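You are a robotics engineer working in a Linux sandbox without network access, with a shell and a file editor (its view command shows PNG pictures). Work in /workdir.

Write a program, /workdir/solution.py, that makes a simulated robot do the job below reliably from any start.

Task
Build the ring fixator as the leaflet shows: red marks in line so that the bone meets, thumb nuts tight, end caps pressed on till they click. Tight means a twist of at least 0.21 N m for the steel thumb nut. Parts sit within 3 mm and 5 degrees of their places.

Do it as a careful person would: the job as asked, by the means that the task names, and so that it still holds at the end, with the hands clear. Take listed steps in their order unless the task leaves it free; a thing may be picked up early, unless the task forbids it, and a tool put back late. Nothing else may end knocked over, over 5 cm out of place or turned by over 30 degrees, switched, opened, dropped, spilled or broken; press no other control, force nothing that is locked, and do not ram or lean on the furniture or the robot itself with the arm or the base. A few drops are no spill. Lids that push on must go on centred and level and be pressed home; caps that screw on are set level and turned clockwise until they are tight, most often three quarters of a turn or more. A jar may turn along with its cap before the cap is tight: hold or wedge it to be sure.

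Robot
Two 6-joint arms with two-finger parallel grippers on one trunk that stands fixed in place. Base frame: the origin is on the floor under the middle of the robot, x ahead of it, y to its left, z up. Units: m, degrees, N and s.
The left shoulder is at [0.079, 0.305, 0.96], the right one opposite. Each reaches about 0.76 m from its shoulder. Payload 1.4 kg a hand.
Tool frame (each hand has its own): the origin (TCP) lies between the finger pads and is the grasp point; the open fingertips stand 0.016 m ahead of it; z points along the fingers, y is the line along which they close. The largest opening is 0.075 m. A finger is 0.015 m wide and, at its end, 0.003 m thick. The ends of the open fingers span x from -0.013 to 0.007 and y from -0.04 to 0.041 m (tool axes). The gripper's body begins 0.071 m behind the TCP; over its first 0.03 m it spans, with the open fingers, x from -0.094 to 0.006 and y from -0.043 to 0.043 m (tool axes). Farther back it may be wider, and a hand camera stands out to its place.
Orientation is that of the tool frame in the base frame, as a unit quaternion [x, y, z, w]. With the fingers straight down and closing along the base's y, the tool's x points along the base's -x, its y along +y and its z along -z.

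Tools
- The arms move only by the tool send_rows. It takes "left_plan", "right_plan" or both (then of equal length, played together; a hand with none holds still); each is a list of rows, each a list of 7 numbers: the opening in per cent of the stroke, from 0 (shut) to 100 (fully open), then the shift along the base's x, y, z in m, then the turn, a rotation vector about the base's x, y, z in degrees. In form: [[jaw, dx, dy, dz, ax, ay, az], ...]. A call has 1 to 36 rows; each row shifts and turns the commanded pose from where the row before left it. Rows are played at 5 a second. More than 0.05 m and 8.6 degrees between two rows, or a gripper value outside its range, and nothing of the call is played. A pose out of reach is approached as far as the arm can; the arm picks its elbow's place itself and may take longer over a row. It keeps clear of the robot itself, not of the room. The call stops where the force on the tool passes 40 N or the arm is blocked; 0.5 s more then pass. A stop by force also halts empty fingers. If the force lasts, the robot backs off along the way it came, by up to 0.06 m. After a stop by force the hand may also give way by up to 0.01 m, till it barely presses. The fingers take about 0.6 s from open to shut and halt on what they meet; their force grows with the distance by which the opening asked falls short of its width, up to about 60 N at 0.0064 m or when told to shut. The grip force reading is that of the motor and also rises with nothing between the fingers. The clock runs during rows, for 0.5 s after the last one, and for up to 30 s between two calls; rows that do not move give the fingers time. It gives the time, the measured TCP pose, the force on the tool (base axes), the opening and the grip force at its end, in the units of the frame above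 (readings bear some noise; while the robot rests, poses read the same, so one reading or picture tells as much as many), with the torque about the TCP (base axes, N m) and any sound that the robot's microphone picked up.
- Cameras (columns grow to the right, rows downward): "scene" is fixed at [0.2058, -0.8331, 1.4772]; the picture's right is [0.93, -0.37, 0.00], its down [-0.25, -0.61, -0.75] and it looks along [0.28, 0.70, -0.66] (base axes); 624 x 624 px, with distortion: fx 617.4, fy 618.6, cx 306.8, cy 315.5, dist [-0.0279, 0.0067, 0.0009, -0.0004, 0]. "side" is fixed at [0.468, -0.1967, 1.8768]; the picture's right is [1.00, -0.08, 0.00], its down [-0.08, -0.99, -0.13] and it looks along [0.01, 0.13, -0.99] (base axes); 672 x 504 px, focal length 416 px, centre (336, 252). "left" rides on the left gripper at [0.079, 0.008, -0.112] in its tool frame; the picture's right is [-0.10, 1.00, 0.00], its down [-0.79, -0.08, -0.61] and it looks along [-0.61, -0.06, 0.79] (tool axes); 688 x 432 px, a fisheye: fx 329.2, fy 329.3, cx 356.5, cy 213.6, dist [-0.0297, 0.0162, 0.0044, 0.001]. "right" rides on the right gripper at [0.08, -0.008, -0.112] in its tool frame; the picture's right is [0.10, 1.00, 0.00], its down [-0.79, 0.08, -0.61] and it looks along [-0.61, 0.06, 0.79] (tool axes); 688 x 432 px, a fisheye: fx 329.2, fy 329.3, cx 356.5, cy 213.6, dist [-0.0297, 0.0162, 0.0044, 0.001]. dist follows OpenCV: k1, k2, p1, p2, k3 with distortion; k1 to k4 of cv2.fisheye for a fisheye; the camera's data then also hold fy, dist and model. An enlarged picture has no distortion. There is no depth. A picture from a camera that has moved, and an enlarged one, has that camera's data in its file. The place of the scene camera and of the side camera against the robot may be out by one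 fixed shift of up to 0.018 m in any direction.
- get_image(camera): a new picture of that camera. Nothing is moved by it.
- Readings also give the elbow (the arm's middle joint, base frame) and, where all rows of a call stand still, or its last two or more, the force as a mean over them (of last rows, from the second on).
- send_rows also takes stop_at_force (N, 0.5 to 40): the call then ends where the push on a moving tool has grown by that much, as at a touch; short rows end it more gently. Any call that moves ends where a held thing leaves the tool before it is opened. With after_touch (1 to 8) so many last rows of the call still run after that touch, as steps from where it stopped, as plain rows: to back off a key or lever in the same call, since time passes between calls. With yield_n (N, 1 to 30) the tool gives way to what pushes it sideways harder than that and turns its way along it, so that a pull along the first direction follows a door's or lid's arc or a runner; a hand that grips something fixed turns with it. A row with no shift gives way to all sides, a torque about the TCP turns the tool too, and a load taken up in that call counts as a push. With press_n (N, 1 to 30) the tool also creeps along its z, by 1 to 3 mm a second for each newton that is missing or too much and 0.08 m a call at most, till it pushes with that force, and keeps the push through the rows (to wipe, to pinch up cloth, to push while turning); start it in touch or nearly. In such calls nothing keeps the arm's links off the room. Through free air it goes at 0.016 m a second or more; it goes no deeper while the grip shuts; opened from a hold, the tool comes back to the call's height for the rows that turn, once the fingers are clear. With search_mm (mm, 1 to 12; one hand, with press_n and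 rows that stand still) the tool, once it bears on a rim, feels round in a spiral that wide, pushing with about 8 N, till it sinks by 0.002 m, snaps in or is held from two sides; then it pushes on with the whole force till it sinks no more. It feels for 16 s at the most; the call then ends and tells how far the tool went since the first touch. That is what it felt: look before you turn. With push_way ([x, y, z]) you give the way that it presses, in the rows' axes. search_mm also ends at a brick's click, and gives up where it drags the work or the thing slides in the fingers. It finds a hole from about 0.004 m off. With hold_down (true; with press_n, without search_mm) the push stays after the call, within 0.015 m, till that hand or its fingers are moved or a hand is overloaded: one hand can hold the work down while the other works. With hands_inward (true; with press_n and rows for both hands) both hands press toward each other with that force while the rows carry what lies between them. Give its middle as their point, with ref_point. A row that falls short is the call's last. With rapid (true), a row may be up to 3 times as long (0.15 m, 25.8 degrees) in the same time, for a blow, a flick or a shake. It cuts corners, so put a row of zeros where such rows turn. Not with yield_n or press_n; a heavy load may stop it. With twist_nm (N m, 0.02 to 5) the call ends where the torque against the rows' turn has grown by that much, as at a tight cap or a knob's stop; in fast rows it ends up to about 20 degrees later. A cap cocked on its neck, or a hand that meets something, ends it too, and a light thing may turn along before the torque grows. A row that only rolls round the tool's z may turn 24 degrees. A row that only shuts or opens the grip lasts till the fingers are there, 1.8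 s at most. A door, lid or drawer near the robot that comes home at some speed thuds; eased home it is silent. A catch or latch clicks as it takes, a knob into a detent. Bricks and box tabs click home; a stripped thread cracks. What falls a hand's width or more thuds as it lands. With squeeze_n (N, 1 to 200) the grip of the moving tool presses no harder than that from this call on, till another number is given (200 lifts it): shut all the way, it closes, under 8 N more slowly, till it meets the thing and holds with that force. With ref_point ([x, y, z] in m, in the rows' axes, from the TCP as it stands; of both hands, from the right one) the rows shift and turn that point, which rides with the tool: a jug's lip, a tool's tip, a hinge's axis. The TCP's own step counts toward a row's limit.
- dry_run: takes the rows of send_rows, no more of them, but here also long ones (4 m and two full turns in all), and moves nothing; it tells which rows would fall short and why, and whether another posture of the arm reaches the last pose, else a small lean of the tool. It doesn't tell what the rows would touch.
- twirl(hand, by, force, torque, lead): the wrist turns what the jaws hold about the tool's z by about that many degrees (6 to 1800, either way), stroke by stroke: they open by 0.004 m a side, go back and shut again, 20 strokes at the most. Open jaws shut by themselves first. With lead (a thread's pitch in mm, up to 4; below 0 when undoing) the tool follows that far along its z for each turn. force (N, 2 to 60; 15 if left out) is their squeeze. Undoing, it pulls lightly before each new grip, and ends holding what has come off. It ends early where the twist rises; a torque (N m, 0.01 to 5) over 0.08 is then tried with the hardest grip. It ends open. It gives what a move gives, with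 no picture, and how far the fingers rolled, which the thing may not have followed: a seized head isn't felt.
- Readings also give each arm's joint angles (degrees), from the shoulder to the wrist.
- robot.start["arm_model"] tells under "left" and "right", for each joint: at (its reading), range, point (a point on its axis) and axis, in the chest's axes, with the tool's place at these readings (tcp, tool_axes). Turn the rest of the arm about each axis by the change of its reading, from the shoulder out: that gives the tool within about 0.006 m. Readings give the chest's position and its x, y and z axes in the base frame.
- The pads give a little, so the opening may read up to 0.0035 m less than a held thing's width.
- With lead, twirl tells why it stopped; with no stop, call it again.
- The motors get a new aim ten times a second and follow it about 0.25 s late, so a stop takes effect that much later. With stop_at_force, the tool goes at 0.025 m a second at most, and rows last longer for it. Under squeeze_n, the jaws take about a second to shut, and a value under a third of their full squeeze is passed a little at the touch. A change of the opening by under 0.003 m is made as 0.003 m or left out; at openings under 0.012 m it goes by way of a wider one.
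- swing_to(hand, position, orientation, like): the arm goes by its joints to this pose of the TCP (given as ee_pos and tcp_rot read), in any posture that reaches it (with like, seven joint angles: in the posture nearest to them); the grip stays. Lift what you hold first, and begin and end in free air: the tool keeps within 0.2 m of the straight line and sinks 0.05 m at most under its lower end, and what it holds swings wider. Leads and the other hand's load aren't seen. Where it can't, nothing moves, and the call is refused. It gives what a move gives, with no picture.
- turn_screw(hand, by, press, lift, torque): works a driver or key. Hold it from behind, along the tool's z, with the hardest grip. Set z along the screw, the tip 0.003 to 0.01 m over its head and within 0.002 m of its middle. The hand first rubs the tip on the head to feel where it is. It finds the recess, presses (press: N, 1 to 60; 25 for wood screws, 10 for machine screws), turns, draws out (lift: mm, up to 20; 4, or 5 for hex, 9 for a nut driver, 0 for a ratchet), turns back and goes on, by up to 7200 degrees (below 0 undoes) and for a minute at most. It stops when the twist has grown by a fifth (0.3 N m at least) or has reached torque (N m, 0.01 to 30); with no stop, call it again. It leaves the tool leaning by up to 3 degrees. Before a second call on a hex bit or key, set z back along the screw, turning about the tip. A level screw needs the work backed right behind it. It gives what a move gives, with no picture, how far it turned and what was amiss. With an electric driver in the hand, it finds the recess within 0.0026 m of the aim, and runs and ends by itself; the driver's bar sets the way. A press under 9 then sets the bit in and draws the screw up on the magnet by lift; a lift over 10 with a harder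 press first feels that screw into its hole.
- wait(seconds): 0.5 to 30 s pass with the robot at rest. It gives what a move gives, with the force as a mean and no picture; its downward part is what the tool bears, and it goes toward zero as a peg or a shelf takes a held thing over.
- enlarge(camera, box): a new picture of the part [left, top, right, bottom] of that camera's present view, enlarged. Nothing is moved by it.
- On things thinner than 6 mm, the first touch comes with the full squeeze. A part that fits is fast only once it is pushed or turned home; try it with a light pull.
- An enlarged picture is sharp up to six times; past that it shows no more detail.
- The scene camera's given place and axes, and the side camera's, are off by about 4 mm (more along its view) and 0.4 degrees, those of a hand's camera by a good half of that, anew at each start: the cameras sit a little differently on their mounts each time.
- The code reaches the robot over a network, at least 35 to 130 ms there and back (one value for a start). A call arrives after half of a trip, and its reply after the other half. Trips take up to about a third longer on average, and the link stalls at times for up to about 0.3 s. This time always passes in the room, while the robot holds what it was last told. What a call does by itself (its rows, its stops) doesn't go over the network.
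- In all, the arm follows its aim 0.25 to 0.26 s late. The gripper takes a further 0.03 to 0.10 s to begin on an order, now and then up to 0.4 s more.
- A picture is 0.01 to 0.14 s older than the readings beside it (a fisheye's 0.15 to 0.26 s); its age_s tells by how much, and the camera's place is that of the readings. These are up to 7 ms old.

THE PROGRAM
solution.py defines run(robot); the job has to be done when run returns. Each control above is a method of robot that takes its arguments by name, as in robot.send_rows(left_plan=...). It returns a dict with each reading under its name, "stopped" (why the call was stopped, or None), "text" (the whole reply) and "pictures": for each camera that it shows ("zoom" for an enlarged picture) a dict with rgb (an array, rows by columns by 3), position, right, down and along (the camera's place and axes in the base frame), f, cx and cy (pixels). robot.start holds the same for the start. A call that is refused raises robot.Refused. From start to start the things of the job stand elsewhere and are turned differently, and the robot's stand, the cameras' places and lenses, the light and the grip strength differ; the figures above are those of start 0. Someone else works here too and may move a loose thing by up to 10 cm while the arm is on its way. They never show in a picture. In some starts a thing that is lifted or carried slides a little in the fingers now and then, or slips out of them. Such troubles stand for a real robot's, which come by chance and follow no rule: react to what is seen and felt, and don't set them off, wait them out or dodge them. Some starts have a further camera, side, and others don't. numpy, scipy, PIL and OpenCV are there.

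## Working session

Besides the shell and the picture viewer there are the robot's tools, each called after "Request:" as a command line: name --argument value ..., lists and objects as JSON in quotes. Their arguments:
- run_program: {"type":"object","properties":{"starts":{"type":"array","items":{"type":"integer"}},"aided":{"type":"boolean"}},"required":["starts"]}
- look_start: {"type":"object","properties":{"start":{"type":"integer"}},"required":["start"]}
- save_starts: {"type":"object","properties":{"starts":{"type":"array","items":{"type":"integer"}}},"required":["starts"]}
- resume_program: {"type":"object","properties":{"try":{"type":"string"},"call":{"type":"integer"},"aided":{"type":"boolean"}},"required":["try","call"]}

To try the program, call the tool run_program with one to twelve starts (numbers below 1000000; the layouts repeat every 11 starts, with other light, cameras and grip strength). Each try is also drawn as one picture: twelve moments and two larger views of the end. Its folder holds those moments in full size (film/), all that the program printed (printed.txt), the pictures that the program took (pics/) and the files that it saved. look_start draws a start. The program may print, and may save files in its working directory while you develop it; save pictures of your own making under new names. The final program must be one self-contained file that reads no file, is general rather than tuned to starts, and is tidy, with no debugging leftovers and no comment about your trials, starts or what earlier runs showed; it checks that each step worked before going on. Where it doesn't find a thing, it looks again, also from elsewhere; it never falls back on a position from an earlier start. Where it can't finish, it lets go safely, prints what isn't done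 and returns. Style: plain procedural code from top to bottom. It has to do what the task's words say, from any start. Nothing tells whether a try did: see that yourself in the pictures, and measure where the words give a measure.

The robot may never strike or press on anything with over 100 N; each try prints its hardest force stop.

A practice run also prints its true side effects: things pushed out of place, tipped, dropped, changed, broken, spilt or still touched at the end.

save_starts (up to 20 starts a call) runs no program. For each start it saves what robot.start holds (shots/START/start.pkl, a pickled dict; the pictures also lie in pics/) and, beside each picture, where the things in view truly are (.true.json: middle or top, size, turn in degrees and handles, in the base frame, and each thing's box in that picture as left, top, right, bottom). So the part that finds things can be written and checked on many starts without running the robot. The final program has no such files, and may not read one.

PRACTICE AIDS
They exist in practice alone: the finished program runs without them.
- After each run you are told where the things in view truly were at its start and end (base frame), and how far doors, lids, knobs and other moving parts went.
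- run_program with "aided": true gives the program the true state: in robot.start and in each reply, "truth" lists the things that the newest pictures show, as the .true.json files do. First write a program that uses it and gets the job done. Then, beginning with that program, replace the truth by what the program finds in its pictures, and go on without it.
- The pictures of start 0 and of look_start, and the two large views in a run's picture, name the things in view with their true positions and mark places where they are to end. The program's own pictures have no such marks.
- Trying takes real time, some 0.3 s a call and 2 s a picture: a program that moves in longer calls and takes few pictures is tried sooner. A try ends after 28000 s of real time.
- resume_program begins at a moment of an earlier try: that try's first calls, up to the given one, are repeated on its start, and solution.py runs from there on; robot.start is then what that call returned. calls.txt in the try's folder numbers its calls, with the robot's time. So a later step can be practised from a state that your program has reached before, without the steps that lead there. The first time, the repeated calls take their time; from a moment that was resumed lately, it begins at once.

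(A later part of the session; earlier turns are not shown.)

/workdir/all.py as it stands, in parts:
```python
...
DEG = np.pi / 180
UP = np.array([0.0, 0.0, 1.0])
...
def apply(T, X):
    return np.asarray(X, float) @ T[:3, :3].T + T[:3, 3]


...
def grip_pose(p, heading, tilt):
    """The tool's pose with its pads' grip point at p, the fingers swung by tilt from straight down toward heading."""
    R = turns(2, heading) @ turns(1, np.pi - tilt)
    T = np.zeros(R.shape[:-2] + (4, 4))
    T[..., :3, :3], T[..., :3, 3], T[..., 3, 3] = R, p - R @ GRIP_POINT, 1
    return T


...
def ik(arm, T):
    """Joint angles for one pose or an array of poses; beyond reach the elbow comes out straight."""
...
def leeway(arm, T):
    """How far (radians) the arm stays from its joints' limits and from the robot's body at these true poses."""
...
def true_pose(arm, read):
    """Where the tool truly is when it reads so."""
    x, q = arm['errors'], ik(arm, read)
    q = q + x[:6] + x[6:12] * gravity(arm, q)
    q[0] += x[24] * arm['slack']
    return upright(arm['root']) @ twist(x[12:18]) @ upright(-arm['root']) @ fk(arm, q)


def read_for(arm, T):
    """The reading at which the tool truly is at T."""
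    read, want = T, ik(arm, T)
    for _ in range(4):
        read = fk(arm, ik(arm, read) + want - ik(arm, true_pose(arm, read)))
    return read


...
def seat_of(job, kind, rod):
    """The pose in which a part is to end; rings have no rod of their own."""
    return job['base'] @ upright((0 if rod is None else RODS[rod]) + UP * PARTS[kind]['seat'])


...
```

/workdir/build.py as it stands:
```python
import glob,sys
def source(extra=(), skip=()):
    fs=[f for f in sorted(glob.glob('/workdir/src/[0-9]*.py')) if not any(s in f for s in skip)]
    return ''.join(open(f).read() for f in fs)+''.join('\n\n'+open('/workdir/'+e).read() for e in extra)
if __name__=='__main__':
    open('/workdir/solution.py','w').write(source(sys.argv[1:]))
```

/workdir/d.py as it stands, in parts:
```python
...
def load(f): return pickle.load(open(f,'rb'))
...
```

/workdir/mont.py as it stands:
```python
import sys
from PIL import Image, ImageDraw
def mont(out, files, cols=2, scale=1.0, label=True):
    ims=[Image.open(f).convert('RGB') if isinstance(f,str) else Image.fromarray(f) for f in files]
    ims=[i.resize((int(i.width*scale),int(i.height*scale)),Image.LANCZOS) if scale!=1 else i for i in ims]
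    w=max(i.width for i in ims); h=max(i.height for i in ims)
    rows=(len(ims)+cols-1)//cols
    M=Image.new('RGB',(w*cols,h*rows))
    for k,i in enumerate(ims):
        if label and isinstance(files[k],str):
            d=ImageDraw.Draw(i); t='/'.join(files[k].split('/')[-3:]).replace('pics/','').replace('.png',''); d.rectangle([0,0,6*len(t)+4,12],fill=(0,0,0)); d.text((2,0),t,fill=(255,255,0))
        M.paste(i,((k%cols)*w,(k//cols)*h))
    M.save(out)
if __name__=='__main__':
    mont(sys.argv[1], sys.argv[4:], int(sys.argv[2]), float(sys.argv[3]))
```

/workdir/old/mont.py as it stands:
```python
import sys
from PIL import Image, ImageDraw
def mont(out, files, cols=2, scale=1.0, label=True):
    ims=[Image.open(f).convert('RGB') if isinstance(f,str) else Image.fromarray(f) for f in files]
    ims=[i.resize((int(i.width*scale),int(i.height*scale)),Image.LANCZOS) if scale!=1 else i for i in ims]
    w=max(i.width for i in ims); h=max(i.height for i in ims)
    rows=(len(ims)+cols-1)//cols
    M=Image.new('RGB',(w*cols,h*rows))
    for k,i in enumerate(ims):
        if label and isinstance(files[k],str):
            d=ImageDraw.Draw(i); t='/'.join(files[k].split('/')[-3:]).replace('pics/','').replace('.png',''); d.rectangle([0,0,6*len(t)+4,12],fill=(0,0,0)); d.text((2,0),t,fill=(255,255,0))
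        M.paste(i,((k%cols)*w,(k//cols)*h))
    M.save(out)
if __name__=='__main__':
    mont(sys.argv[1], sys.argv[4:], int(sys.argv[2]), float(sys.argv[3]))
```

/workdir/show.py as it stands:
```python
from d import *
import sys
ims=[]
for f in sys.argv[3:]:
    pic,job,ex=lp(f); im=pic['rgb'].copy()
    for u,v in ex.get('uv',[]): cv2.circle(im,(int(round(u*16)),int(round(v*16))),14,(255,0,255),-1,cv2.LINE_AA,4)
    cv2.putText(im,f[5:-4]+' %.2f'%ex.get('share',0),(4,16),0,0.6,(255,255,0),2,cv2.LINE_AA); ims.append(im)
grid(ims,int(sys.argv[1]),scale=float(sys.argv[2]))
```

```bash
cd /workdir && python3 - <<'E'
import re,glob,numpy as np
for f in sorted(glob.glob('runs/028_*/trace.txt')):
    on=False; acc=None
    for l in open(f):
        if ' swing ' in l: on=True; acc=[np.zeros(3)]; sw=l.split('swing')[1].strip(); sh=[]
        if on and ' locate ' in l and '!!' not in l:
            m=re.search(r'locate ([\d.]+) \[(.*?)\]',l); acc.append(acc[-1]+np.array(m.group(2).split(),float)); sh.append(float(m.group(1)))
        if on and 'last twists' in l:
            a=np.array(acc[1:]); print(f[9:16],sw,len(a),'first',a[0].round(1),'xy spread',np.ptp(a[:,:2],axis=0).round(1),'z',a[-1,2].round(1),'share',min(sh),l.split('twists')[1].strip()[-32:]); on=False
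E
```

```text
start55 right [ 40.  46. -22.] 11 first [-0.6  0.4 -1.1] xy spread [0.9 1.8] z -6.4 share 0.89 [0.36, 0.27, 0.29]
start55 right [ 35.  91. -31.] 7 first [-0.4  1.4 -0.9] xy spread [0.8 1.2] z -6.5 share 0.9 [0.47, 0.44, 0.37]
start55 right [ 40.  91. -52.] 6 first [-0.9  0.7 -0.1] xy spread [0.5 0.6] z -6.3 share 0.88 0.27, 0.1, 0.17, 0.27, 0.3, 0.4]
start56 left [ 35.  61. -85.] 6 first [-0.1 -0.2 -0.4] xy spread [0.5 0.9] z -6.6 share 0.87 5, 0.15, 0.22, 0.29, 0.29, 0.38]
start56 left [  15.   91. -103.] 4 first [-0.1  0.  -0.1] xy spread [0.3 0.7] z -5.0 share 0.91 5, 0.06, 0.14, 0.29, 0.41, 0.47]
start56 left [  15.   67. -112.] 5 first [ 0.1 -0.2 -0.4] xy spread [0.7 0.6] z -5.8 share 0.88 [0.52, 0.41, 0.46]
start58 right [40. 46.  8.] 1 first [ 0.  -1.4 -0.6] xy spread [0. 0.] z -0.6 share 0.95 [0.34, 0.47, 0.4]
start58 left [  45.   40. -100.] 6 first [-1.3 -0.9 -0.5] xy spread [0.6 0.6] z -6.5 share 0.9 .25, 0.2, 0.24, 0.29, 0.3, 0.32]
start58 right [ 50. 100. -40.] 6 first [ 0.2 -1.1  0. ] xy spread [0.8 1.7] z -5.7 share 0.83 3, 0.11, 0.28, 0.22, 0.37, 0.39]
start61 left [ 35.  58. -67.] 6 first [ 0.5 -1.5  0.1] xy spread [0.6 0.5] z -5.1 share 0.88 4, 0.15, 0.12, 0.24, 0.29, 0.39]
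start61 left [ 35.  79. -76.] 5 first [ 0.2 -1.1 -0.4] xy spread [0.5 0.6] z -5.5 share 0.88 13, 0.15, 0.22, 0.23, 0.27, 0.4]
start61 left [ 35.  61. -91.] 5 first [-0.9 -0.7 -1.2] xy spread [1.  0.7] z -5.2 share 0.88 2, 0.19, 0.19, 0.24, 0.33, 0.35]
start62 right [ 35.  82. -25.] 7 first [-0.1  0.8 -0.2] xy spread [0.7 1.4] z -5.5 share 0.88 6, 0.18, 0.24, 0.25, 0.32, 0.33]
start62 left [  50.   34. -109.] 6 first [-0.2  0.5  0. ] xy spread [0.5 0.6] z -6.0 share 0.85 15, 0.21, 0.19, 0.32, 0.3, 0.33]
start62 right [ 35. 103. -49.] 5 first [-0.5  0.8 -0.3] xy spread [0.4 0.9] z -5.3 share 0.91 [0.06, 0.25, 0.28, 0.32, 0.35]
start63 left [ 40.  19. -46.] 1 first [ 0.2  0.  -0.4] xy spread [0. 0.] z -0.4 share 0.64 [0.23, 0.27, 0.3, 0.42]
start63 left [ 40.  52. -88.] 6 first [-0.5 -0.3 -1. ] xy spread [0.4 0.4] z -6.2 share 0.88 7, 0.28, 0.25, 0.31, 0.27, 0.32]
start63 left [ 35.  31. -88.] 7 first [-0.6  0.2  0.2] xy spread [0.5 0.8] z -5.6 share 0.86 [0.45, 0.31, 0.21]
start65 left [ 35.  34. -55.] 9 first [-0.2 -1.1  0.1] xy spread [0.9 0.8] z -5.8 share 0.83 .2, 0.22, 0.25, 0.3, 0.27, 0.33]
start65 left [ 35.  67. -79.] 6 first [ 0.  -0.4  0.3] xy spread [0.5 0.6] z -5.8 share 0.86 16, 0.06, 0.14, 0.26, 0.3, 0.41]
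start65 left [ 35.  49. -88.] 6 first [-0.7 -1.1  0.1] xy spread [0.9 0.9] z -5.5 share 0.84 3, 0.17, 0.24, 0.21, 0.34, 0.39]
```

```bash
cd /workdir && cat > lg.py <<'E'
import pickle,sys,numpy as np
np.set_printoptions(precision=1,suppress=True,linewidth=200)
run,hand,a,b=sys.argv[1],sys.argv[2],int(sys.argv[3]),int(sys.argv[4])
for n,nm,kw,r in pickle.load(open('runs/'+run+'/log.pkl','rb')):
    if a<=n<=b and hand+'_ee_pos' in r and nm=='send_rows':
        rows=np.array(kw.get(hand+'_plan',np.zeros((0,7))))
        print(n,len(rows),'d',(rows[:,1:4].sum(0)*1000),'p',np.array(r[hand+'_ee_pos'])*1000,'q',np.array(r[hand+'_joint angles']),'F',r[hand+'_force'],'op',round(r[hand+'_opening']*1000,1),r['stopped'] or '',r.get('heard',''))
E
python3 lg.py 028_start60 right 368 388; python3 - <<'E'
from d import *
n,job=load('runs/028_start60/ck_collar0.pkl'); arm=job['arms']['right']
print(job['base'][:3,3],arm['errors'][:6]/DEG,arm['root'])
for z in (0,0.038+0.015):
  T=grip_pose(apply(seat_of(job,'collar',0),UP*(0.0105+z)),27*DEG,40*DEG); print(ik(arm,T)/DEG,leeway(arm,T)/DEG, ik(arm,read_for(arm,T))/DEG, true_pose(arm,read_for(arm,T))[:3,3]-T[:3,3])
E
```

```text
368 1 d [0. 0. 0.] p [ 504.5 -350.2  767.4] q [  3.   47.8   0.   90.   35.6 129.7  77. ] F [-0.2, 0.0, 0.5] op 14.7  
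369 4 d [ 0.8 -0.  26. ] p [ 502.6 -349.7  786.2] q [  3.   45.7   0.   88.8  39.6 129.7  77.1] F [-0.2, 0.2, -0.8] op 14.7  
370 23 d [ 94.2 345.7 155.6] p [599.1  -5.6 943.2] q [28.9 58.2  0.  32.9 48.1 90.4 -2.3] F [-0.1, 0.2, 0.8] op 14.7  
372 6 d [  2.3   1.8 -12. ] p [602.6  -2.2 934.4] q [28.9 63.7  0.  23.9 52.6 90.1 -2.5] F [1.5, -0.3, 0.7] op 14.7  
373 7 d [-6.  -4.1 -6.7] p [593.3  -8.  922.3] q [29.  62.8  0.  27.1 53.3 90.4 -2.4] F [2.9, 1.9, 1.0] op 14.7  
374 7 d [ 0.1 -0.2 -0. ] p [594.3  -6.9 921.7] q [29.  64.7  0.  23.4 55.3 90.1 -2.2] F [2.0, 1.4, 0.1] op 14.7  
376 7 d [ 0.8 -1.   0.9] p [594.3  -7.2 925.9] q [29.  64.3  0.  23.4 55.4 90.4 -2. ] F [-2.9, -1.8, -0.3] op 14.7  
377 7 d [ 0.5 -0.8  0. ] p [594.1  -9.1 919.6] q [28.9 64.7  0.  23.8 55.3 90.5 -2.1] F [1.0, 0.0, 0.2] op 14.7  
378 7 d [-0.2  0.3  0. ] p [594.9  -8.4 923.4] q [28.9 63.4  0.  25.7 53.9 90.6 -2.3] F [2.4, 2.0, 0.8] op 14.7  
380 7 d [-0.2  0.1  0. ] p [594.9  -8.6 923.3] q [28.9 64.   0.  24.5 54.7 90.6 -2.3] F [0.7, 0.5, 0.1] op 14.7  
381 7 d [-0.2  0.3 -0. ] p [594.5  -8.8 919.9] q [28.9 64.3  0.  24.5 54.8 90.6 -2.3] F [1.0, 0.1, 0.5] op 14.7  
382 7 d [-0.2  0.3 -0. ] p [595.1  -8.1 923. ] q [28.9 63.9  0.  24.8 54.4 90.4 -2.2] F [0.2, 0.6, -0.2] op 14.7  
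384 6 d [ -4.5  -2.2 -17.7] p [590.9  -9.6 908.8] q [28.9 66.   0.  23.  56.5 90.2 -2.2] F [-3.3, -1.2, -1.3] op 14.7  
385 4 d [ -8.7  -4.  -23.8] p [590.4  -9.7 896.8] q [29.  55.   0.  48.7 37.6 90.5 -2.1] F [2.0, 1.0, 2.2] op 14.7  
386 1 d [2.7 1.5 2.2] p [590.4  -9.9 896.7] q [29.  55.3  0.  48.1 38.1 90.5 -2.1] F [-0.3, -0.3, 0.5] op 14.7  
387 4 d [0. 0. 0.] p [592.4 -10.8 897.7] q [29.  55.2  0.  48.2 37.6 91.  -2.2] F [1.6, 0.6, 1.9] op 24.6  thud
388 4 d [-0.8 -1.3 44.3] p [584.6 -14.9 934.3] q [28.9 55.7  0.  38.3 48.8 90.7 -2.2] F [-1.1, -0.2, -0.6] op 24.6  
[ 0.539  -0.0172  0.7424] [-1.1982  0.0263 -0.362  -0.0196 -0.4387  3.0196] [ 0.0599 -0.3     0.96  ]
[27.91   52.9783 53.3414 33.6839  0.5849  0.6971] 31.703427429336582 [28.7921 59.6853 40.6406 39.0962  0.4824 -2.3494] [-0.0001 -0.     -0.    ]
[27.91   54.4925 38.4344 47.0766  0.5849  0.6971] 16.796420607483842 [28.7522 66.5564 15.1137 57.7785  0.4568 -2.38  ] [-0.0029 -0.0015 -0.0014]
```

```bash
cd /workdir && grep -v "spot \[\| frame \|twists" runs/028_start56/trace.txt | awk '/checkpoint thumb_nut0/{f=1} f' | sed 's/  */ /g' | grep -v "locate 0\.[89]\|locate 1\.0" | head -100 | cut -c1-150
```

```text
[433 730s] checkpoint thumb_nut0
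[433 730s] pick thumb nut left [ 0.4102 -0.1871 0.7445] tilt/pick/place/drop/cost [ 35. -60. -51. 0. -2.]
[443 751s] picked F [-1.9 2.6 -0.5] Tq [-0.05 -0.03 -0.03] op 26.6
[445 755s] hold 0.95 [ 0.2 -0.1 -0.4] mm [-0.6 0.2 0. ] deg op 26.6
[448 761s] unsettled [ 1. -0.2 0.5] [ 0.2 0.73 -0.43 0.15 -0.44 0.22]
[452 768s] unsettled [-0.4 1.7 -2.4] [ 0.49 0.56 -0.07 -0.03 0.2 0.53]
[455 770s] lined up [-0.6 0.8 2.7] mm [-0.1 0.2 0.2] deg
[456 772s] hole True circles 0 [-0.7 0.8 -4.1]
[458 775s] slid [ -0. 1.7 -23. ] of 23.0 F [ 0.2 0.4 -0.6] Tq [0.04 0. 0. ] op 26.6
[464 780s] height 0.9 6.1 colour 1.00
[464 780s] swing left [ 35. 61. -85.]
[467 790s] unsettled [ 1.6 -0. 1.6] [ 0.49 -0.24 1.33 -1.5 0.29 0.5 ]
[492 837s] unsettled [-0. -0.2 -1.6] [ 0.6 -0.1 1.5 -1.91 0.75 0.85]
[541 930s] unsettled [-1.3 3.2 -3.5] [ 0.6 -0.05 1.5 -2.47 0.3 1.11]
[566 977s] unsettled [-2.4 1.4 -1.5] [ 0.6 -0.19 1.5 -2.4 0.58 0.94]
[591 1024s] unsettled [-1.9 0.8 -1.8] [ 0.56 0.08 1.5 -2.24 0.39 0.8 ]
[610 1048s] height 0.52 None colour 1.00
[613 1051s] height 0.95 0.3 colour 0.92
[613 1051s] checkpoint thumb_nut1
[613 1051s] pick thumb nut left [ 0.355 -0.1889 0.7445] tilt/pick/place/drop/cost [ 35. -78. -60. 0. -2.]
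[622 1068s] picked F [ 0.5 -1. -1.1] Tq [0.01 0.01 0.01] op 26.3
[624 1073s] hold 0.93 [ 0.1 1. -0.7] mm [-0.5 0.5 -0.2] deg op 26.3
[627 1079s] unsettled [-1.2 0.6 -1.1] [ 0.43 0.85 0.61 -0.66 -0.18 0.87]
[630 1082s] lined up [-0.2 -0.7 4.4] mm [ 0.2 0. -0.1] deg
[635 1096s] hole False circles 4 [-0.8 0.1 -0.4]
[637 1098s] hold 0.95 [0.1 0.1 0. ] mm [ 0.5 -0.4 -0.5] deg op 26.3
[641 1104s] lined up [0.5 0.3 4.4] mm [ 0.1 0.1 -0. ] deg
[646 1118s] hole False circles 4 [ 0.4 -0.3 -0.8]
[648 1120s] hold 0.94 [0. 0.1 0. ] mm [ 0.2 -0.1 -0.3] deg op 26.3
[651 1126s] unsettled [ 1. -0.3 -0.7] [ 0.59 0.76 0.45 -0.76 -0.11 1.09]
[655 1132s] unsettled [ 0.3 2. -0.3] [ 0.6 1.03 0.4 -0.64 -0.05 0.98]
[656 1132s] lined up [-0.1 -0.8 5.4] mm [-0.1 -0.2 -0.1] deg
[661 1147s] hole False circles 4 [ 0.2 -0.2 0.1]
[663 1148s] hold 0.93 [0. 0. 0.] mm [ 0.2 -0.1 -0.3] deg op 26.3
[673 1163s] lined up [ 0.4 -0.2 4.7] mm [0. 0.2 0.1] deg
[678 1177s] hole False circles 4 [-0.2 -0.2 -0.8]
[678 1177s] !! Mishap in put_on: the thumb nut does not go on
[678 1177s] >> recover
[678 1177s] >> empty_hands
[678 1177s] >> put_aside
[678 1177s] >> set_down
[680 1182s] hold 0.94 [0. 0.1 0.1] mm [ 0.1 -0. -0.3] deg op 26.3
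[689 1197s] height 0.38 None colour 0.58
[692 1200s] height 0.32 None colour 0.83
[695 1204s] height 0.34 None colour 0.58
[698 1208s] height 0.38 None colour 1.00
[701 1212s] height 0.33 None colour 0.75
[701 1212s] >> look_again
[706 1226s] surveyed True [('end cap', [0.357, -0.239, 0.744]), ('end cap', [0.302, -0.241, 0.744]), ('end cap', [0.413, -0.237, 0.744]), ('thumb nut'
[706 1226s] pick thumb nut left [ 0.3591 -0.0425 0.7445] tilt/pick/place/drop/cost [ 35. -78. 51. 0. -2.]
[714 1247s] picked F [ 1.3 -1. -2. ] Tq [ 0.01 0.03 -0.01] op 26.3
[716 1253s] hold 0.98 [0.1 0.2 0.5] mm [-0.7 0.7 -0.7] deg op 26.3
[719 1259s] unsettled [ 0.5 3.7 -1.7] [ 0.6 0.14 1.5 -2.5 0.69 1.38]
[723 1265s] unsettled [ 0.8 4.1 -0.5] [ 0.6 0.37 1.5 -2.5 0.39 1.22]
[727 1272s] unsettled [-0.1 2.7 -1.4] [ 0.6 0.31 1.5 -2.5 0.39 1.34]
[728 1272s] lined up [-2. 1.9 5.3] mm [-0.1 -0.2 -0.1] deg
[732 1283s] hole True circles 3 [-1.3 -2.3 -6.7]
[733 1284s] slid [ -1.3 -1.8 -22.7] of 23.0 F [ 0.7 0.6 -0.9] Tq [0.06 0.01 0. ] op 26.3
[739 1290s] height 0.88 5.9 colour 1.00
[739 1290s] swing left [ 15. 91. -103.]
[742 1298s] unsettled [ 0.3 2.4 -0.2] [ 0.6 0.85 0.96 -2.06 0.38 0.98]
[770 1354s] unsettled [0.9 3. 0. ] [ 0.6 0.77 1.14 -2.23 0.25 1.16]
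[798 1409s] unsettled [1.1 3. 0.9] [ 0.6 0.58 1.27 -2.33 0.36 0.99]
[826 1464s] unsettled [ 1. 4.5 -0.2] [ 0.6 0.65 1.09 -2.19 0.33 1.15]
[859 1519s] height 0.93 -0.2 colour 1.00
[859 1519s] checkpoint thumb_nut2
[859 1519s] pick thumb nut left [ 0.2999 -0.1908 0.7445] tilt/pick/place/drop/cost [ 35. -78. -66. 0. -2.]
[868 1539s] unsettled [-0.7 2. -0.4] [ 0.5 0.56 1.5 -1.2 0.23 0.5 ]
[870 1541s] picked F [-0.7 0.5 -0.2] Tq [-0.03 -0.01 -0.02] op 26.3
[872 1546s] hold 0.94 [ 0.1 0.8 -0.9] mm [-0.7 0.3 -0.6] deg op 26.3
[875 1552s] unsettled [ 1.1 2.3 -1.4] [ 0.6 1.11 0.57 -0.76 -0.06 1.3 ]
[879 1558s] unsettled [0.8 2.1 0.2] [ 0.6 0.77 0.59 -0.58 0.22 1.32]
[883 1565s] unsettled [1.3 1.1 0.4] [ 0.6 1.19 0.69 -1.09 0.17 1.03]
[884 1565s] lined up [-1.2 -0.6 3.7] mm [ 0.4 0.1 -0.1] deg
[889 1579s] hole False circles 4 [ 0.2 -1.9 -1. ]
[891 1580s] hold 0.95 [0. 0.1 0.1] mm [ 0.1 0. -0.3] deg op 26.3
[894 1587s] unsettled [ 0.7 1.6 -0.5] [ 0.6 0.99 0.64 -0.92 0.08 1.11]
[898 1593s] unsettled [ 1.2 2.3 -1.2] [ 0.6 1.2 0.55 -0.85 0.14 1.27]
[902 1599s] unsettled [ 0.3 1.7 -1.1] [ 0.6 1.13 0.66 -1.11 -0.13 0.92]
[903 1599s] lined up [-1.6 -1.6 5.1] mm [-0.2 0.2 -0.4] deg
[908 1614s] hole False circles 4 [-0.4 0.2 -0.7]
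[910 1615s] hold 0.97 [-0. 0.1 0. ] mm [ 0.1 -0. -0.4] deg op 26.3
[913 1621s] unsettled [1.3 1.9 1.1] [ 0.6 1.16 0.47 -1.06 0.1 1.15]
[917 1628s] unsettled [ 0.6 2.1 -2.2] [ 0.6 1.2 0.4 -0.65 0.31 1.48]
[922 1634s] lined up [ 0.7 -0.8 4.4] mm [-0. -0. 0.] deg
[927 1649s] hole False circles 4 [-0.5 0.4 -1. ]
[929 1650s] hold 0.95 [-0. -0.1 -0.1] mm [ 0.1 -0. -0.3] deg op 26.3
[932 1656s] unsettled [ 1.5 2.3 -1.6] [ 0.6 1.2 -0.01 -0.69 0.22 1.46]
[936 1663s] unsettled [ 1.8 1.5 -1.6] [ 0.6 1.2 -0.34 -0.66 -0. 1.25]
[940 1669s] unsettled [ 0.7 1.6 -2. ] [ 0.6 1.2 0.02 -0.76 0.38 1.09]
[941 1669s] lined up [-1.1 -1.2 5.8] mm [-0.2 -0.4 -0.4] deg
[946 1683s] hole False circles 4 [-2.2 -0.9 -0.9]
[946 1683s] !! Mishap in put_on: the thumb nut does not go on
[946 1683s] >> recover
[946 1683s] >> empty_hands
[946 1683s] >> put_aside
[946 1683s] >> set_down
[948 1687s] hold 0.94 [0. 0.1 0.1] mm [-0. 0. -0.3] deg op 26.3
[950 1691s] unsettled [ 1.9 1.9 -3.6] [ 0.6 1.2 -0.4 -0.81 0.33 0.93]
[957 1702s] height 0.2 None colour 0.92
```

```bash
cd /workdir && python3 lg.py 028_start56 left 625 647 | cut -c1-170; grep " frame " runs/028_start56/trace.txt | awk -F'[][ ]+' '$2>=625 && $2<=730' | head -14; ls runs/028_start56/p_06[2-7]*
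```

```text
625 6 d [ 0.1 -1.1 -9.5] p [399.8 250.8 939.8] q [ -1.7   6.9   0.  108.4  49.3  57.  -57.5] F [0.1, 0.8, -0.1] op 26.3  
626 7 d [ 1.4  2.3 -1.2] p [400.5 254.  937.2] q [ -2.    6.9   0.  109.   48.6  57.3 -58. ] F [-0.1, 0.0, -1.1] op 26.3  
627 7 d [ 0.9 -0.2  0.8] p [402.8 253.1 939.3] q [ -1.9   7.    0.  108.4  48.7  57.4 -57.8] F [-1.2, 0.8, -1.3] op 26.3  
629 7 d [-0.9 -0.5 -0.8] p [401.5 252.2 938.4] q [ -1.8   7.1   0.  108.4  49.   57.4 -58. ] F [0.1, -0.9, -0.4] op 26.3  
631 6 d [ -4.2   1.8 -10.3] p [400.2 252.5 933.8] q [ -1.7   7.2   0.  109.5  47.9  57.5 -57.9] F [0.3, -1.4, 1.4] op 26.3  
632 12 d [-0.3  1.1 -1.9] p [400.5 253.3 933.3] q [ -1.9   7.3   0.  109.4  47.9  57.5 -57.8] F [-2.4, -0.1, 3.6] op 26.3  
633 12 d [ 0.8  0.4 -0. ] p [400.3 252.7 933.5] q [ -1.8   7.2   0.  109.5  47.8  57.4 -57.8] F [-1.2, 0.4, 2.3] op 26.3  
634 12 d [ 0.8 -0.1 -0. ] p [400.7 253.4 933.5] q [ -1.8   7.6   0.  109.   48.4  57.7 -57.7] F [-1.3, -0.6, 2.9] op 26.3  
635 12 d [ 0.8 -0.  -0. ] p [400.7 253.  933.6] q [ -1.7   7.5   0.  109.1  48.3  57.7 -57.5] F [-0.2, 1.1, 2.9] op 26.3  
636 5 d [ 2.2 -2.1 22.3] p [399.7 252.3 944.2] q [ -1.8   7.2   0.  106.9  51.2  57.5 -58.1] F [-0.1, -0.3, -1.8] op 26.3  
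638 6 d [ -0.2   0.  -10. ] p [399.6 254.4 938.1] q [ -2.3   7.    0.  108.7  49.1  57.1 -57.8] F [0.2, 0.4, -0.6] op 26.3  
639 7 d [ 1.6 -0.5  0.2] p [402.7 253.6 937.7] q [ -2.2   6.9   0.  109.1  47.9  57.  -57.5] F [-0.3, 0.5, -0.7] op 26.3  
640 7 d [-0.9  0.2  0.5] p [402.  253.5 938.5] q [ -2.3   7.3   0.  108.4  48.9  56.7 -57.9] F [-0.6, 0.4, -0.2] op 26.3  
642 6 d [ -3.8   0.9 -10.2] p [401.8 252.8 933.6] q [ -2.1   7.5   0.  109.3  47.7  56.8 -57.6] F [-0.3, 0.6, 2.0] op 26.3  
643 12 d [-0.3  0.6 -2. ] p [401.8 253.1 933.5] q [ -2.1   7.5   0.  109.3  47.7  56.9 -57.7] F [-1.2, 0.6, 3.5] op 26.3  
644 12 d [ 0.8  0.3 -0. ] p [401.8 253.4 933.6] q [ -2.2   7.6   0.  109.2  47.9  56.8 -57.8] F [0.2, -1.1, 1.6] op 26.3  
645 12 d [ 0.8  0.1 -0. ] p [402.  252.7 933.4] q [ -2.1   7.6   0.  109.2  47.8  56.8 -57.6] F [0.3, -0.2, 1.9] op 26.3  
646 12 d [ 0.8 -0.4 -0. ] p [402.3 253.2 933.4] q [ -2.2   7.8   0.  108.8  48.2  56.8 -57.7] F [-1.0, -0.9, 3.4] op 26.3  
647 5 d [ 2.  -1.1 22.4] p [400.3 253.6 944.6] q [ -2.3   7.5   0.  106.7  51.5  56.6 -58.4] F [-0.5, 0.0, -0.5] op 26.3  
[628 1079s]  frame 0.69 [-0.1 -1.1  0.1]
[630 1082s]  frame 0.67 [-0.4 -0.9 -0.2]
[641 1104s]  frame 0.67 [-0.1 -0.9 -0.2]
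[652 1126s]  frame 0.67 [ 0.1 -0.8 -0. ]
[656 1132s]  frame 0.66 [-0.5 -2.1 -1.1]
[666 1152s]  frame 0.67 [-0.3 -1.5 -0. ]
[669 1157s]  frame 0.67 [-0.1 -1.2  0.1]
[673 1163s]  frame 0.69 [-0.1 -1.1  0. ]
[688 1197s]  frame 0.82 [ 0.2 -0.1 -0.1]
[691 1200s]  frame 0.74 [-0.3 -0.   0.2]
[694 1204s]  frame 0.74 [ 0.3 -0.1 -0.2]
[697 1208s]  frame 0.75 [-0.1  0.2 -0.2]
[700 1212s]  frame 0.77 [-0.2 -0.2  0.3]
[720 1259s]  frame 0.67 [-0.4 -0.  -0.3]
runs/028_start56/p_0620_locate.pkl
runs/028_start56/p_0624_hold.pkl
runs/028_start56/p_0628_frame.pkl
runs/028_start56/p_0630_frame.pkl
runs/028_start56/p_0637_hold.pkl
runs/028_start56/p_0641_frame.pkl
runs/028_start56/p_0648_hold.pkl
runs/028_start56/p_0652_frame.pkl
runs/028_start56/p_0656_frame.pkl
runs/028_start56/p_0663_hold.pkl
runs/028_start56/p_0666_frame.pkl
runs/028_start56/p_0669_frame.pkl
runs/028_start56/p_0673_frame.pkl
```

```bash
cd /workdir && python3 - <<'E'
import re,glob,collections,numpy as np
S=collections.defaultdict(list)
for f in sorted(glob.glob('runs/028_*/trace.txt')+glob.glob('runs/026_*/trace.txt')):
    for l in open(f):
        m=re.search(r'\] pick (.*?) (left|right)',l)
        if m: kind=m.group(1)
        m=re.search(r'hole (\w+) circles (\d) \[(.*?)\]',l)
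        if m: S[kind].append((f[14:16],m.group(1)=='True',int(m.group(2)),np.array(m.group(3).split(),float)))
for k,v in S.items():
    print(k,len(v),'direct',sum(a[1] and a[2]==0 for a in v),'circles',collections.Counter(a[2] for a in v if a[1] and a[2]),'fail',[(a[0],a[3][2]) for a in v if not a[1]])
    print('   lateral when on: max',sorted(round(float(np.hypot(*a[3][:2])),1) for a in v if a[1])[-5:])
for f in sorted(glob.glob('runs/028_*/trace.txt')):
    t=open(f).read(); print(f[9:16],'unsettled',t.count('unsettled'),'of locate',t.count(' locate '), 'maxoff', sorted(round(float(np.linalg.norm(np.array(m.split(),float)))) for m in re.findall(r'unsettled \[(.*?)\]',t))[-6:])
E
python3 show.py 3 0.6 runs/028_start56/p_0630_frame.pkl runs/028_start56/p_0637_hold.pkl runs/028_start56/p_0641_frame.pkl
```

```text
short spacer 41 direct 39 circles Counter({1: 2}) fail []
   lateral when on: max [2.2, 2.3, 2.5, 2.6, 2.8]
blue ring 14 direct 12 circles Counter({1: 1}) fail [('57', np.float64(-1.5))]
   lateral when on: max [2.0, 2.4, 2.6, 2.6, 2.8]
long spacer 41 direct 29 circles Counter({1: 9, 3: 1}) fail [('56', np.float64(-2.0)), ('60', np.float64(-1.6))]
   lateral when on: max [2.2, 2.4, 2.4, 2.4, 3.4]
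gold ring 13 direct 12 circles Counter({1: 1}) fail []
   lateral when on: max [2.6, 2.6, 2.8, 2.9, 3.0]
collar 42 direct 36 circles Counter({3: 1, 1: 1, 2: 1}) fail [('60', np.float64(-2.6)), ('60', np.float64(-2.2)), ('62', np.float64(-0.2))]
   lateral when on: max [3.2, 3.2, 20.3, 34.6, 56.4]
thumb nut 43 direct 26 circles Counter({1: 3, 3: 1}) fail [('56', np.float64(-0.4)), ('56', np.float64(-0.8)), ('56', np.float64(0.1)), ('56', np.float64(-0.8)), ('56', np.float64(-1.0)), ('56', np.float64(-0.7)), ('56', np.float64(-1.0)), ('56', np.float64(-0.9)), ('56', np.float64(-0.2)), ('56', np.float64(-0.7)), ('56', np.float64(-0.8)), ('56', np.float64(0.0)), ('62', np.float64(0.1))]
   lateral when on: max [2.6, 2.6, 2.6, 2.7, 2.8]
end cap 33 direct 20 circles Counter({1: 5, 2: 1, 4: 1}) fail [('55', np.float64(-1.3)), ('56', np.float64(-0.8)), ('56', np.float64(-0.9)), ('56', np.float64(-0.8)), ('56', np.float64(-0.8)), ('62', np.float64(0.3))]
   lateral when on: max [2.2, 2.7, 2.7, 2.9, 3.1]
start55 unsettled 36 of locate 58 maxoff [5, 6, 6, 7, 7, 9]
start56 unsettled 85 of locate 65 maxoff [10, 12, 12, 12, 12, 13]
start57 unsettled 14 of locate 32 maxoff [4, 5, 5, 5, 5, 6]
start58 unsettled 44 of locate 71 maxoff [5, 6, 6, 8, 15, 17]
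start59 unsettled 23 of locate 29 maxoff [4, 4, 4, 4, 4, 5]
start60 unsettled 30 of locate 24 maxoff [38, 38, 40, 59, 60, 61]
start61 unsettled 27 of locate 50 maxoff [3, 3, 3, 5, 5, 5]
start62 unsettled 22 of locate 55 maxoff [3, 3, 3, 3, 4, 15]
start63 unsettled 38 of locate 62 maxoff [6, 7, 8, 8, 9, 11]
start64 unsettled 23 of locate 34 maxoff [3, 3, 3, 4, 7, 9]
start65 unsettled 39 of locate 59 maxoff [6, 7, 8, 8, 14, 15]
```

View /workdir/tmp/m.png

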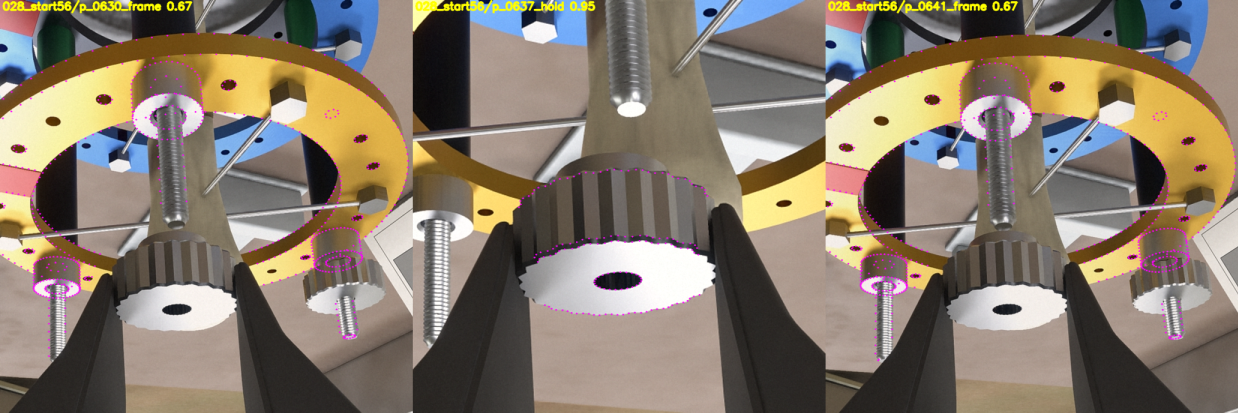

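```bash
cd /workdir && python3 - <<'E'
import re,glob,collections,numpy as np
for f in sorted(glob.glob('runs/028_*/trace.txt')):
    ctx='';shown=0
    for l in open(f):
        l=re.sub(' +',' ',l.strip())
        if '] pick ' in l: ctx=re.sub(r'\[ ?[-\d. ]+\] tilt/pick/place/drop/cost','',l.split('] ',1)[1]); shown=0
        if ' picked ' in l: ctx+=' (carrying)'
        if ' swing ' in l: ctx=l.split('] ',1)[1]; shown=0
        m=re.search(r'unsettled \[(.*?)\]',l)
        if m and np.linalg.norm(np.array(m.group(1).split(),float))>6.5 and shown<2 and 'start60' not in f: print(f[14:16],ctx,'|',l[:90]); shown+=1
E
```

```text
55 pick end cap right  [ 35. -99. 21. 0. -2.] (carrying) | [998 1725s] unsettled [5.1 3.1 3.9] [ 0.32 1.2 -1.5 2.5 0.4 0.52]
55 pick end cap right  [ 35. -99. 21. 0. -2.] (carrying) | [1006 1738s] unsettled [5.7 2.3 3.4] [ 0.33 1.2 -1.5 2.05 0.32 0.47]
56 pick thumb nut left  [ 35. -78. 42. 0. -1.] | [981 1756s] unsettled [-1.4 3.9 -6.4] [ 0.6 1.2 -0.34 -0.76 0.37 0.89]
56 pick thumb nut left  [ 35. -78. 42. 0. -1.] | [986 1765s] unsettled [-0.2 6.2 -7.6] [ 0.6 1.2 -0.36 -0.68 0.49 1.25]
56 pick thumb nut left  [ 35. -78. -39. 0. -2.] | [1099 1982s] unsettled [ -0.5 5.6 -10.2] [ 0.6 1.2 -1.39 -0.21 0.37 1.21]
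56 pick thumb nut left  [ 35. -78. -39. 0. -2.] | [1104 1990s] unsettled [-1. 6.4 -9.7] [ 0.6 1.2 -1.5 0.4 0.29 1.32]
56 pick thumb nut left  [ 35. -78. -39. 0. -2.] | [1120 2033s] unsettled [ -0.4 7.4 -11. ] [ 0.6 1.2 -1.5 0.03 0.59 1.49]
56 pick thumb nut left  [ 35. -78. -39. 0. -2.] | [1125 2042s] unsettled [ -1.2 6.2 -10.4] [ 0.6 1.2 -1.5 0.14 0.25 1.42]
56 swing left [ 15. 67. -112.] | [1185 2165s] unsettled [ 0.7 6. -2.6] [ 0.6 1.2 0.67 -2.41 0.64 1.45]
56 pick end cap left  [ 35. -69. -51. 0. -2.] (carrying) | [1294 2387s] unsettled [-1.3 0.2 -6.7] [ 0.6 1.2 -0.79 -0.33 -0.16 0.54]
56 pick end cap left  [ 35. -69. -51. 0. -2.] (carrying) | [1298 2394s] unsettled [-0.7 1.9 -7.7] [ 0.6 1.2 -0.87 -0.32 0.11 0.9 ]
56 pick end cap left  [ 35. -42. -24. 0. -2.] | [1392 2575s] unsettled [ 2.1 4.4 -4.5] [ 0.6 1.2 -0.7 -0.08 0.25 0.62]
58 pick long spacer left  [ 45. -57. -30. 0. -0.] | [203 342s] unsettled [-12.1 -1. -12.5] [-0.55 1.2 1.5 0.47 -1.5 -0.26]
58 pick long spacer left  [ 45. 69. -30. 0. -0.] | [214 365s] unsettled [ 3.4 -9.5 -11.5] [-0.39 1.2 1.15 -2.5 1.5 -1.5 ]
58 swing right [ 50. 100. -40.] | [1118 1856s] unsettled [5.3 2.7 5.6] [-0.05 1.2 -1.5 1.16 -1.2 0.51]
62 pick long spacer left  [ 45. -60. -36. 0. -1.] | [192 312s] unsettled [ -9.3 0.4 -12.1] [-0.56 1.2 1.5 1.74 -1.5 0.22]
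63 pick end cap right  [ 55. -60. 45. 0. 1.] (carrying) | [1039 1802s] unsettled [-2.7 -2.9 -7.5] [-0.14 -1.2 1.5 -1.44 0.07 -0.01]
63 pick end cap right  [ 50. -66. 45. 0. 0.] (carrying) | [1069 1850s] unsettled [-4.6 -4.6 -6.7] [ 0.04 -1.2 1.5 -2.15 0.19 0.02]
63 pick end cap right  [ 50. -66. 45. 0. 0.] (carrying) | [1073 1856s] unsettled [ -3.7 -3.9 -10. ] [ 0.04 -1.2 1.5 -1.79 0.27 -0.11]
63 pick end cap right  [ 35. -75. 36. 0. -2.] (carrying) | [1113 1919s] unsettled [-3.7 -2.7 -6.2] [ 0.07 -1.2 1.5 -1.46 0.2 -0.22]
64 pick blue ring left  [40. 54. 0. 0. 1.] (carrying) | [200 332s] unsettled [-0.8 1.4 -6.5] [-0.18 -0.62 1.22 -1.32 -0.21 -0.38]
64 pick long spacer left  [ 45. -57. -30. 0. -0.] (carrying) | [225 372s] unsettled [-0.6 0.3 -8.5] [-0.29 -0.58 1.5 -1.17 -0.16 -0.12]
65 pick collar left  [ 40. -45. 39. 0. -1.] | [364 600s] unsettled [-2.3 2.3 -7.5] [-0.09 -0.45 1.15 -0.6 -0.05 -0.01]
65 pick thumb nut left  [ 50. -48. -63. 0. 1.] | [630 1068s] unsettled [ -5.2 6.7 -12.2] [ 0.21 -1.2 1.5 -1.97 0.32 0.35]
65 pick thumb nut left  [ 50. -48. -63. 0. 1.] | [635 1076s] unsettled [ -5.8 6. -11.6] [ 0.02 -1.2 1.5 -1.82 0. 0.16]
65 pick end cap right  [ 45. -63. 45. 0. -0.] (carrying) | [1138 2027s] unsettled [-2.8 -2.4 -6.2] [-0.09 -1.09 1.5 -1.44 0.01 -0.05]
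65 pick end cap right  [ 45. -63. 45. 0. -0.] (carrying) | [1145 2039s] unsettled [-2.7 -3.5 -6.5] [-0. -1.2 1.5 -1.76 0.05 0.2 ]
```

```bash
cd /workdir && for s in 55 56 58 60 61 62 63 64 65; do echo "== $s"; grep -B2 -A1 "!!\|STOPPED\|thud\|REACH" runs/028_start$s/trace.txt | grep -v "^--\|>> rec\|spot \[\|hole False\|lined up\| frame " | sed 's/  */ /g' | cut -c1-170 | awk -v s=$s '{ if (s==56) { split($1,a,"["); if (a[2]+0<1000 && a[2]+0>200) next } if (s==60 && NR>6) next; if (s==64 && NR>8) next; print }' | head -30; done
```

```text
== 55
== 56
[149 260s] pick short spacer left [0.5929 0.6399 0.7445] tilt/pick/place/drop/cost [ 45. 30. -69. 26. 1.]
[151 265s] locate 0.98 [-3.9 -3.9 1.2] colour 1.00
[155 272s] !! Unseen in locate: the short spacer is not where it was
[155 272s] locate 0.74 [0. 0. 0.] colour 0.21
[1064 1910s] !! Mishap in put_on: the thumb nut does not go on
[1100 1982s] locate 0.98 [1.4 0.6 0.8] colour 1.00
[1104 1990s] unsettled [-1. 6.4 -9.7] [ 0.6 1.2 -1.5 0.4 0.29 1.32]
[1105 1991s] !! Mishap in grasp: the fingers did not close on the thumb nut
[1121 2033s] locate 0.98 [0.5 0.6 0.3] colour 1.00
[1125 2042s] unsettled [ -1.2 6.2 -10.4] [ 0.6 1.2 -1.5 0.14 0.25 1.42]
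[1126 2043s] !! Mishap in grasp: the fingers did not close on the thumb nut
[1357 2506s] !! Mishap in put_on: the end cap does not go on
[1388 2566s] locate 0.98 [ 2.7 1.2 -15.4] colour 1.00
[1392 2575s] unsettled [ 2.1 4.4 -4.5] [ 0.6 1.2 -0.7 -0.08 0.25 0.62]
[1393 2575s] !! Unseen in locate: the end cap is not where it was
[1393 2575s] locate 0.53 [0. 0. 0.] colour 0.92
[1398 2591s] surveyed True [('end cap', [0.302, -0.241, 0.744]), ('end cap', [0.413, -0.237, 0.744]), ('end cap', [0.513, -0.126, 0.744])]
[1398 2591s] pick end cap left [ 0.3019 -0.2411 0.7445] tilt/pick/place/drop/cost [ 35. -78. -24. 0. -2.]
[1400 2604s] LEFT HAND OUT OF REACH, APPROACHED AS FAR AS THE ARM CAN: row 32 (row 32: the arm can't take that pose from this posture; short by 0.012 m and 1.0 degrees)
[1400 2604s] !! Mishap in play: the left arm was stopped (out of reach)
== 58
[199 333s] locate 0.98 [-2.1 1.5 -1.1] colour 1.00
[203 342s] unsettled [-12.1 -1. -12.5] [-0.55 1.2 1.5 0.47 -1.5 -0.26]
[204 342s] !! Unseen in locate: the long spacer is not where it was
[204 342s] locate 0.43 [0. 0. 0.] colour 0.83
[210 357s] locate 1.0 [ 1.3 -0.9 -0.3] colour 1.00
[214 365s] unsettled [ 3.4 -9.5 -11.5] [-0.39 1.2 1.15 -2.5 1.5 -1.5 ]
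[215 365s] !! Unseen in locate: the long spacer is not where it was
[215 365s] locate 0.43 [0. 0. 0.] colour 0.90
[749 1199s] twists [0.07]
[753 1205s] twists [0.43]
[758 1213s] STOPPED: stopped in row 3 (right hand): the held thing left the tool; the commanded pose is now the measured one
[758 1213s] !! Mishap in play: the right arm was stopped (stopped in row 3 (right hand): the held thing left the tool; the commanded pose is now the measured one)
== 60
[201 330s] locate 0.95 [-2.2 0.2 -0.9] colour 1.00
[205 338s] unsettled [ -7.4 -1.5 -11.6] [-0.6 1.2 1.5 0.69 -1.5 -0.69]
[206 338s] !! Unseen in locate: the long spacer is not where it was
[206 338s] locate 0.48 [0. 0. 0.] colour 0.95
[384 646s] hole True circles 0 [-18.3 -8.9 -26.4]
[385 647s] slid [-17.8 -8.7 -38.3] of 36.0 F [2. 1. 2.2] Tq [0.06 0.02 0.03] op 14.7
== 61
== 62
[188 303s] locate 0.99 [-1.9 -0.8 1. ] colour 1.00
[192 312s] unsettled [ -9.3 0.4 -12.1] [-0.56 1.2 1.5 1.74 -1.5 0.22]
[193 312s] !! Unseen in locate: the long spacer is not where it was
[193 312s] locate 0.42 [0. 0. 0.] colour 0.79
[980 1652s] checkpoint end_cap2
[980 1652s] pick end cap right [ 0.5642 -0.5032 0.749 ] tilt/pick/place/drop/cost [ 35. -75. 51. 0. -2.]
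[982 1658s] !! Unseen in locate: the end cap is not where it was
[982 1658s] locate 0.22 [0. 0. 0.] colour 0.00
== 63
[629 1059s] twists [0.03, 0.07]
[634 1068s] twists [0.07, 0.0]
[636 1070s] !! Unseen in locate: the thumb nut is not where it was
[636 1070s] locate 0.59 [0. 0. 0.] colour 0.75
== 64
[255 416s] locate 0.95 [-0.8 -0.2 -0.1] colour 1.00
[257 418s] picked F [-0.3 1.1 -0.3] Tq [-0.02 0.03 -0.04] op 14.6
[258 421s] STOPPED: stopped in row 9 (left hand): the held thing left the tool; the commanded pose is now the measured one
[258 421s] HEARD: thud
[258 421s] !! Mishap in play: the part has slipped out of the fingers
[489 800s] twists [0.07]
[493 806s] twists [0.06]
[496 810s] !! Unseen in locate: the thumb nut is not where it was
== 65
[631 1068s] locate 0.94 [-1.9 -2.3 0.1] colour 1.00
[635 1076s] unsettled [ -5.8 6. -11.6] [ 0.02 -1.2 1.5 -1.82 0. 0.16]
[636 1078s] !! Mishap in grasp: the fingers did not close on the thumb nut
[636 1078s] >> empty_hands
[639 1083s] LEFT HAND OUT OF REACH, APPROACHED AS FAR AS THE ARM CAN: row 11 (row 11: the arm is stretched; short by 0.007 m and 0.0 degrees)
[639 1083s] !! Mishap in play: the left arm was stopped (out of reach)
[639 1083s] >> look_again
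```

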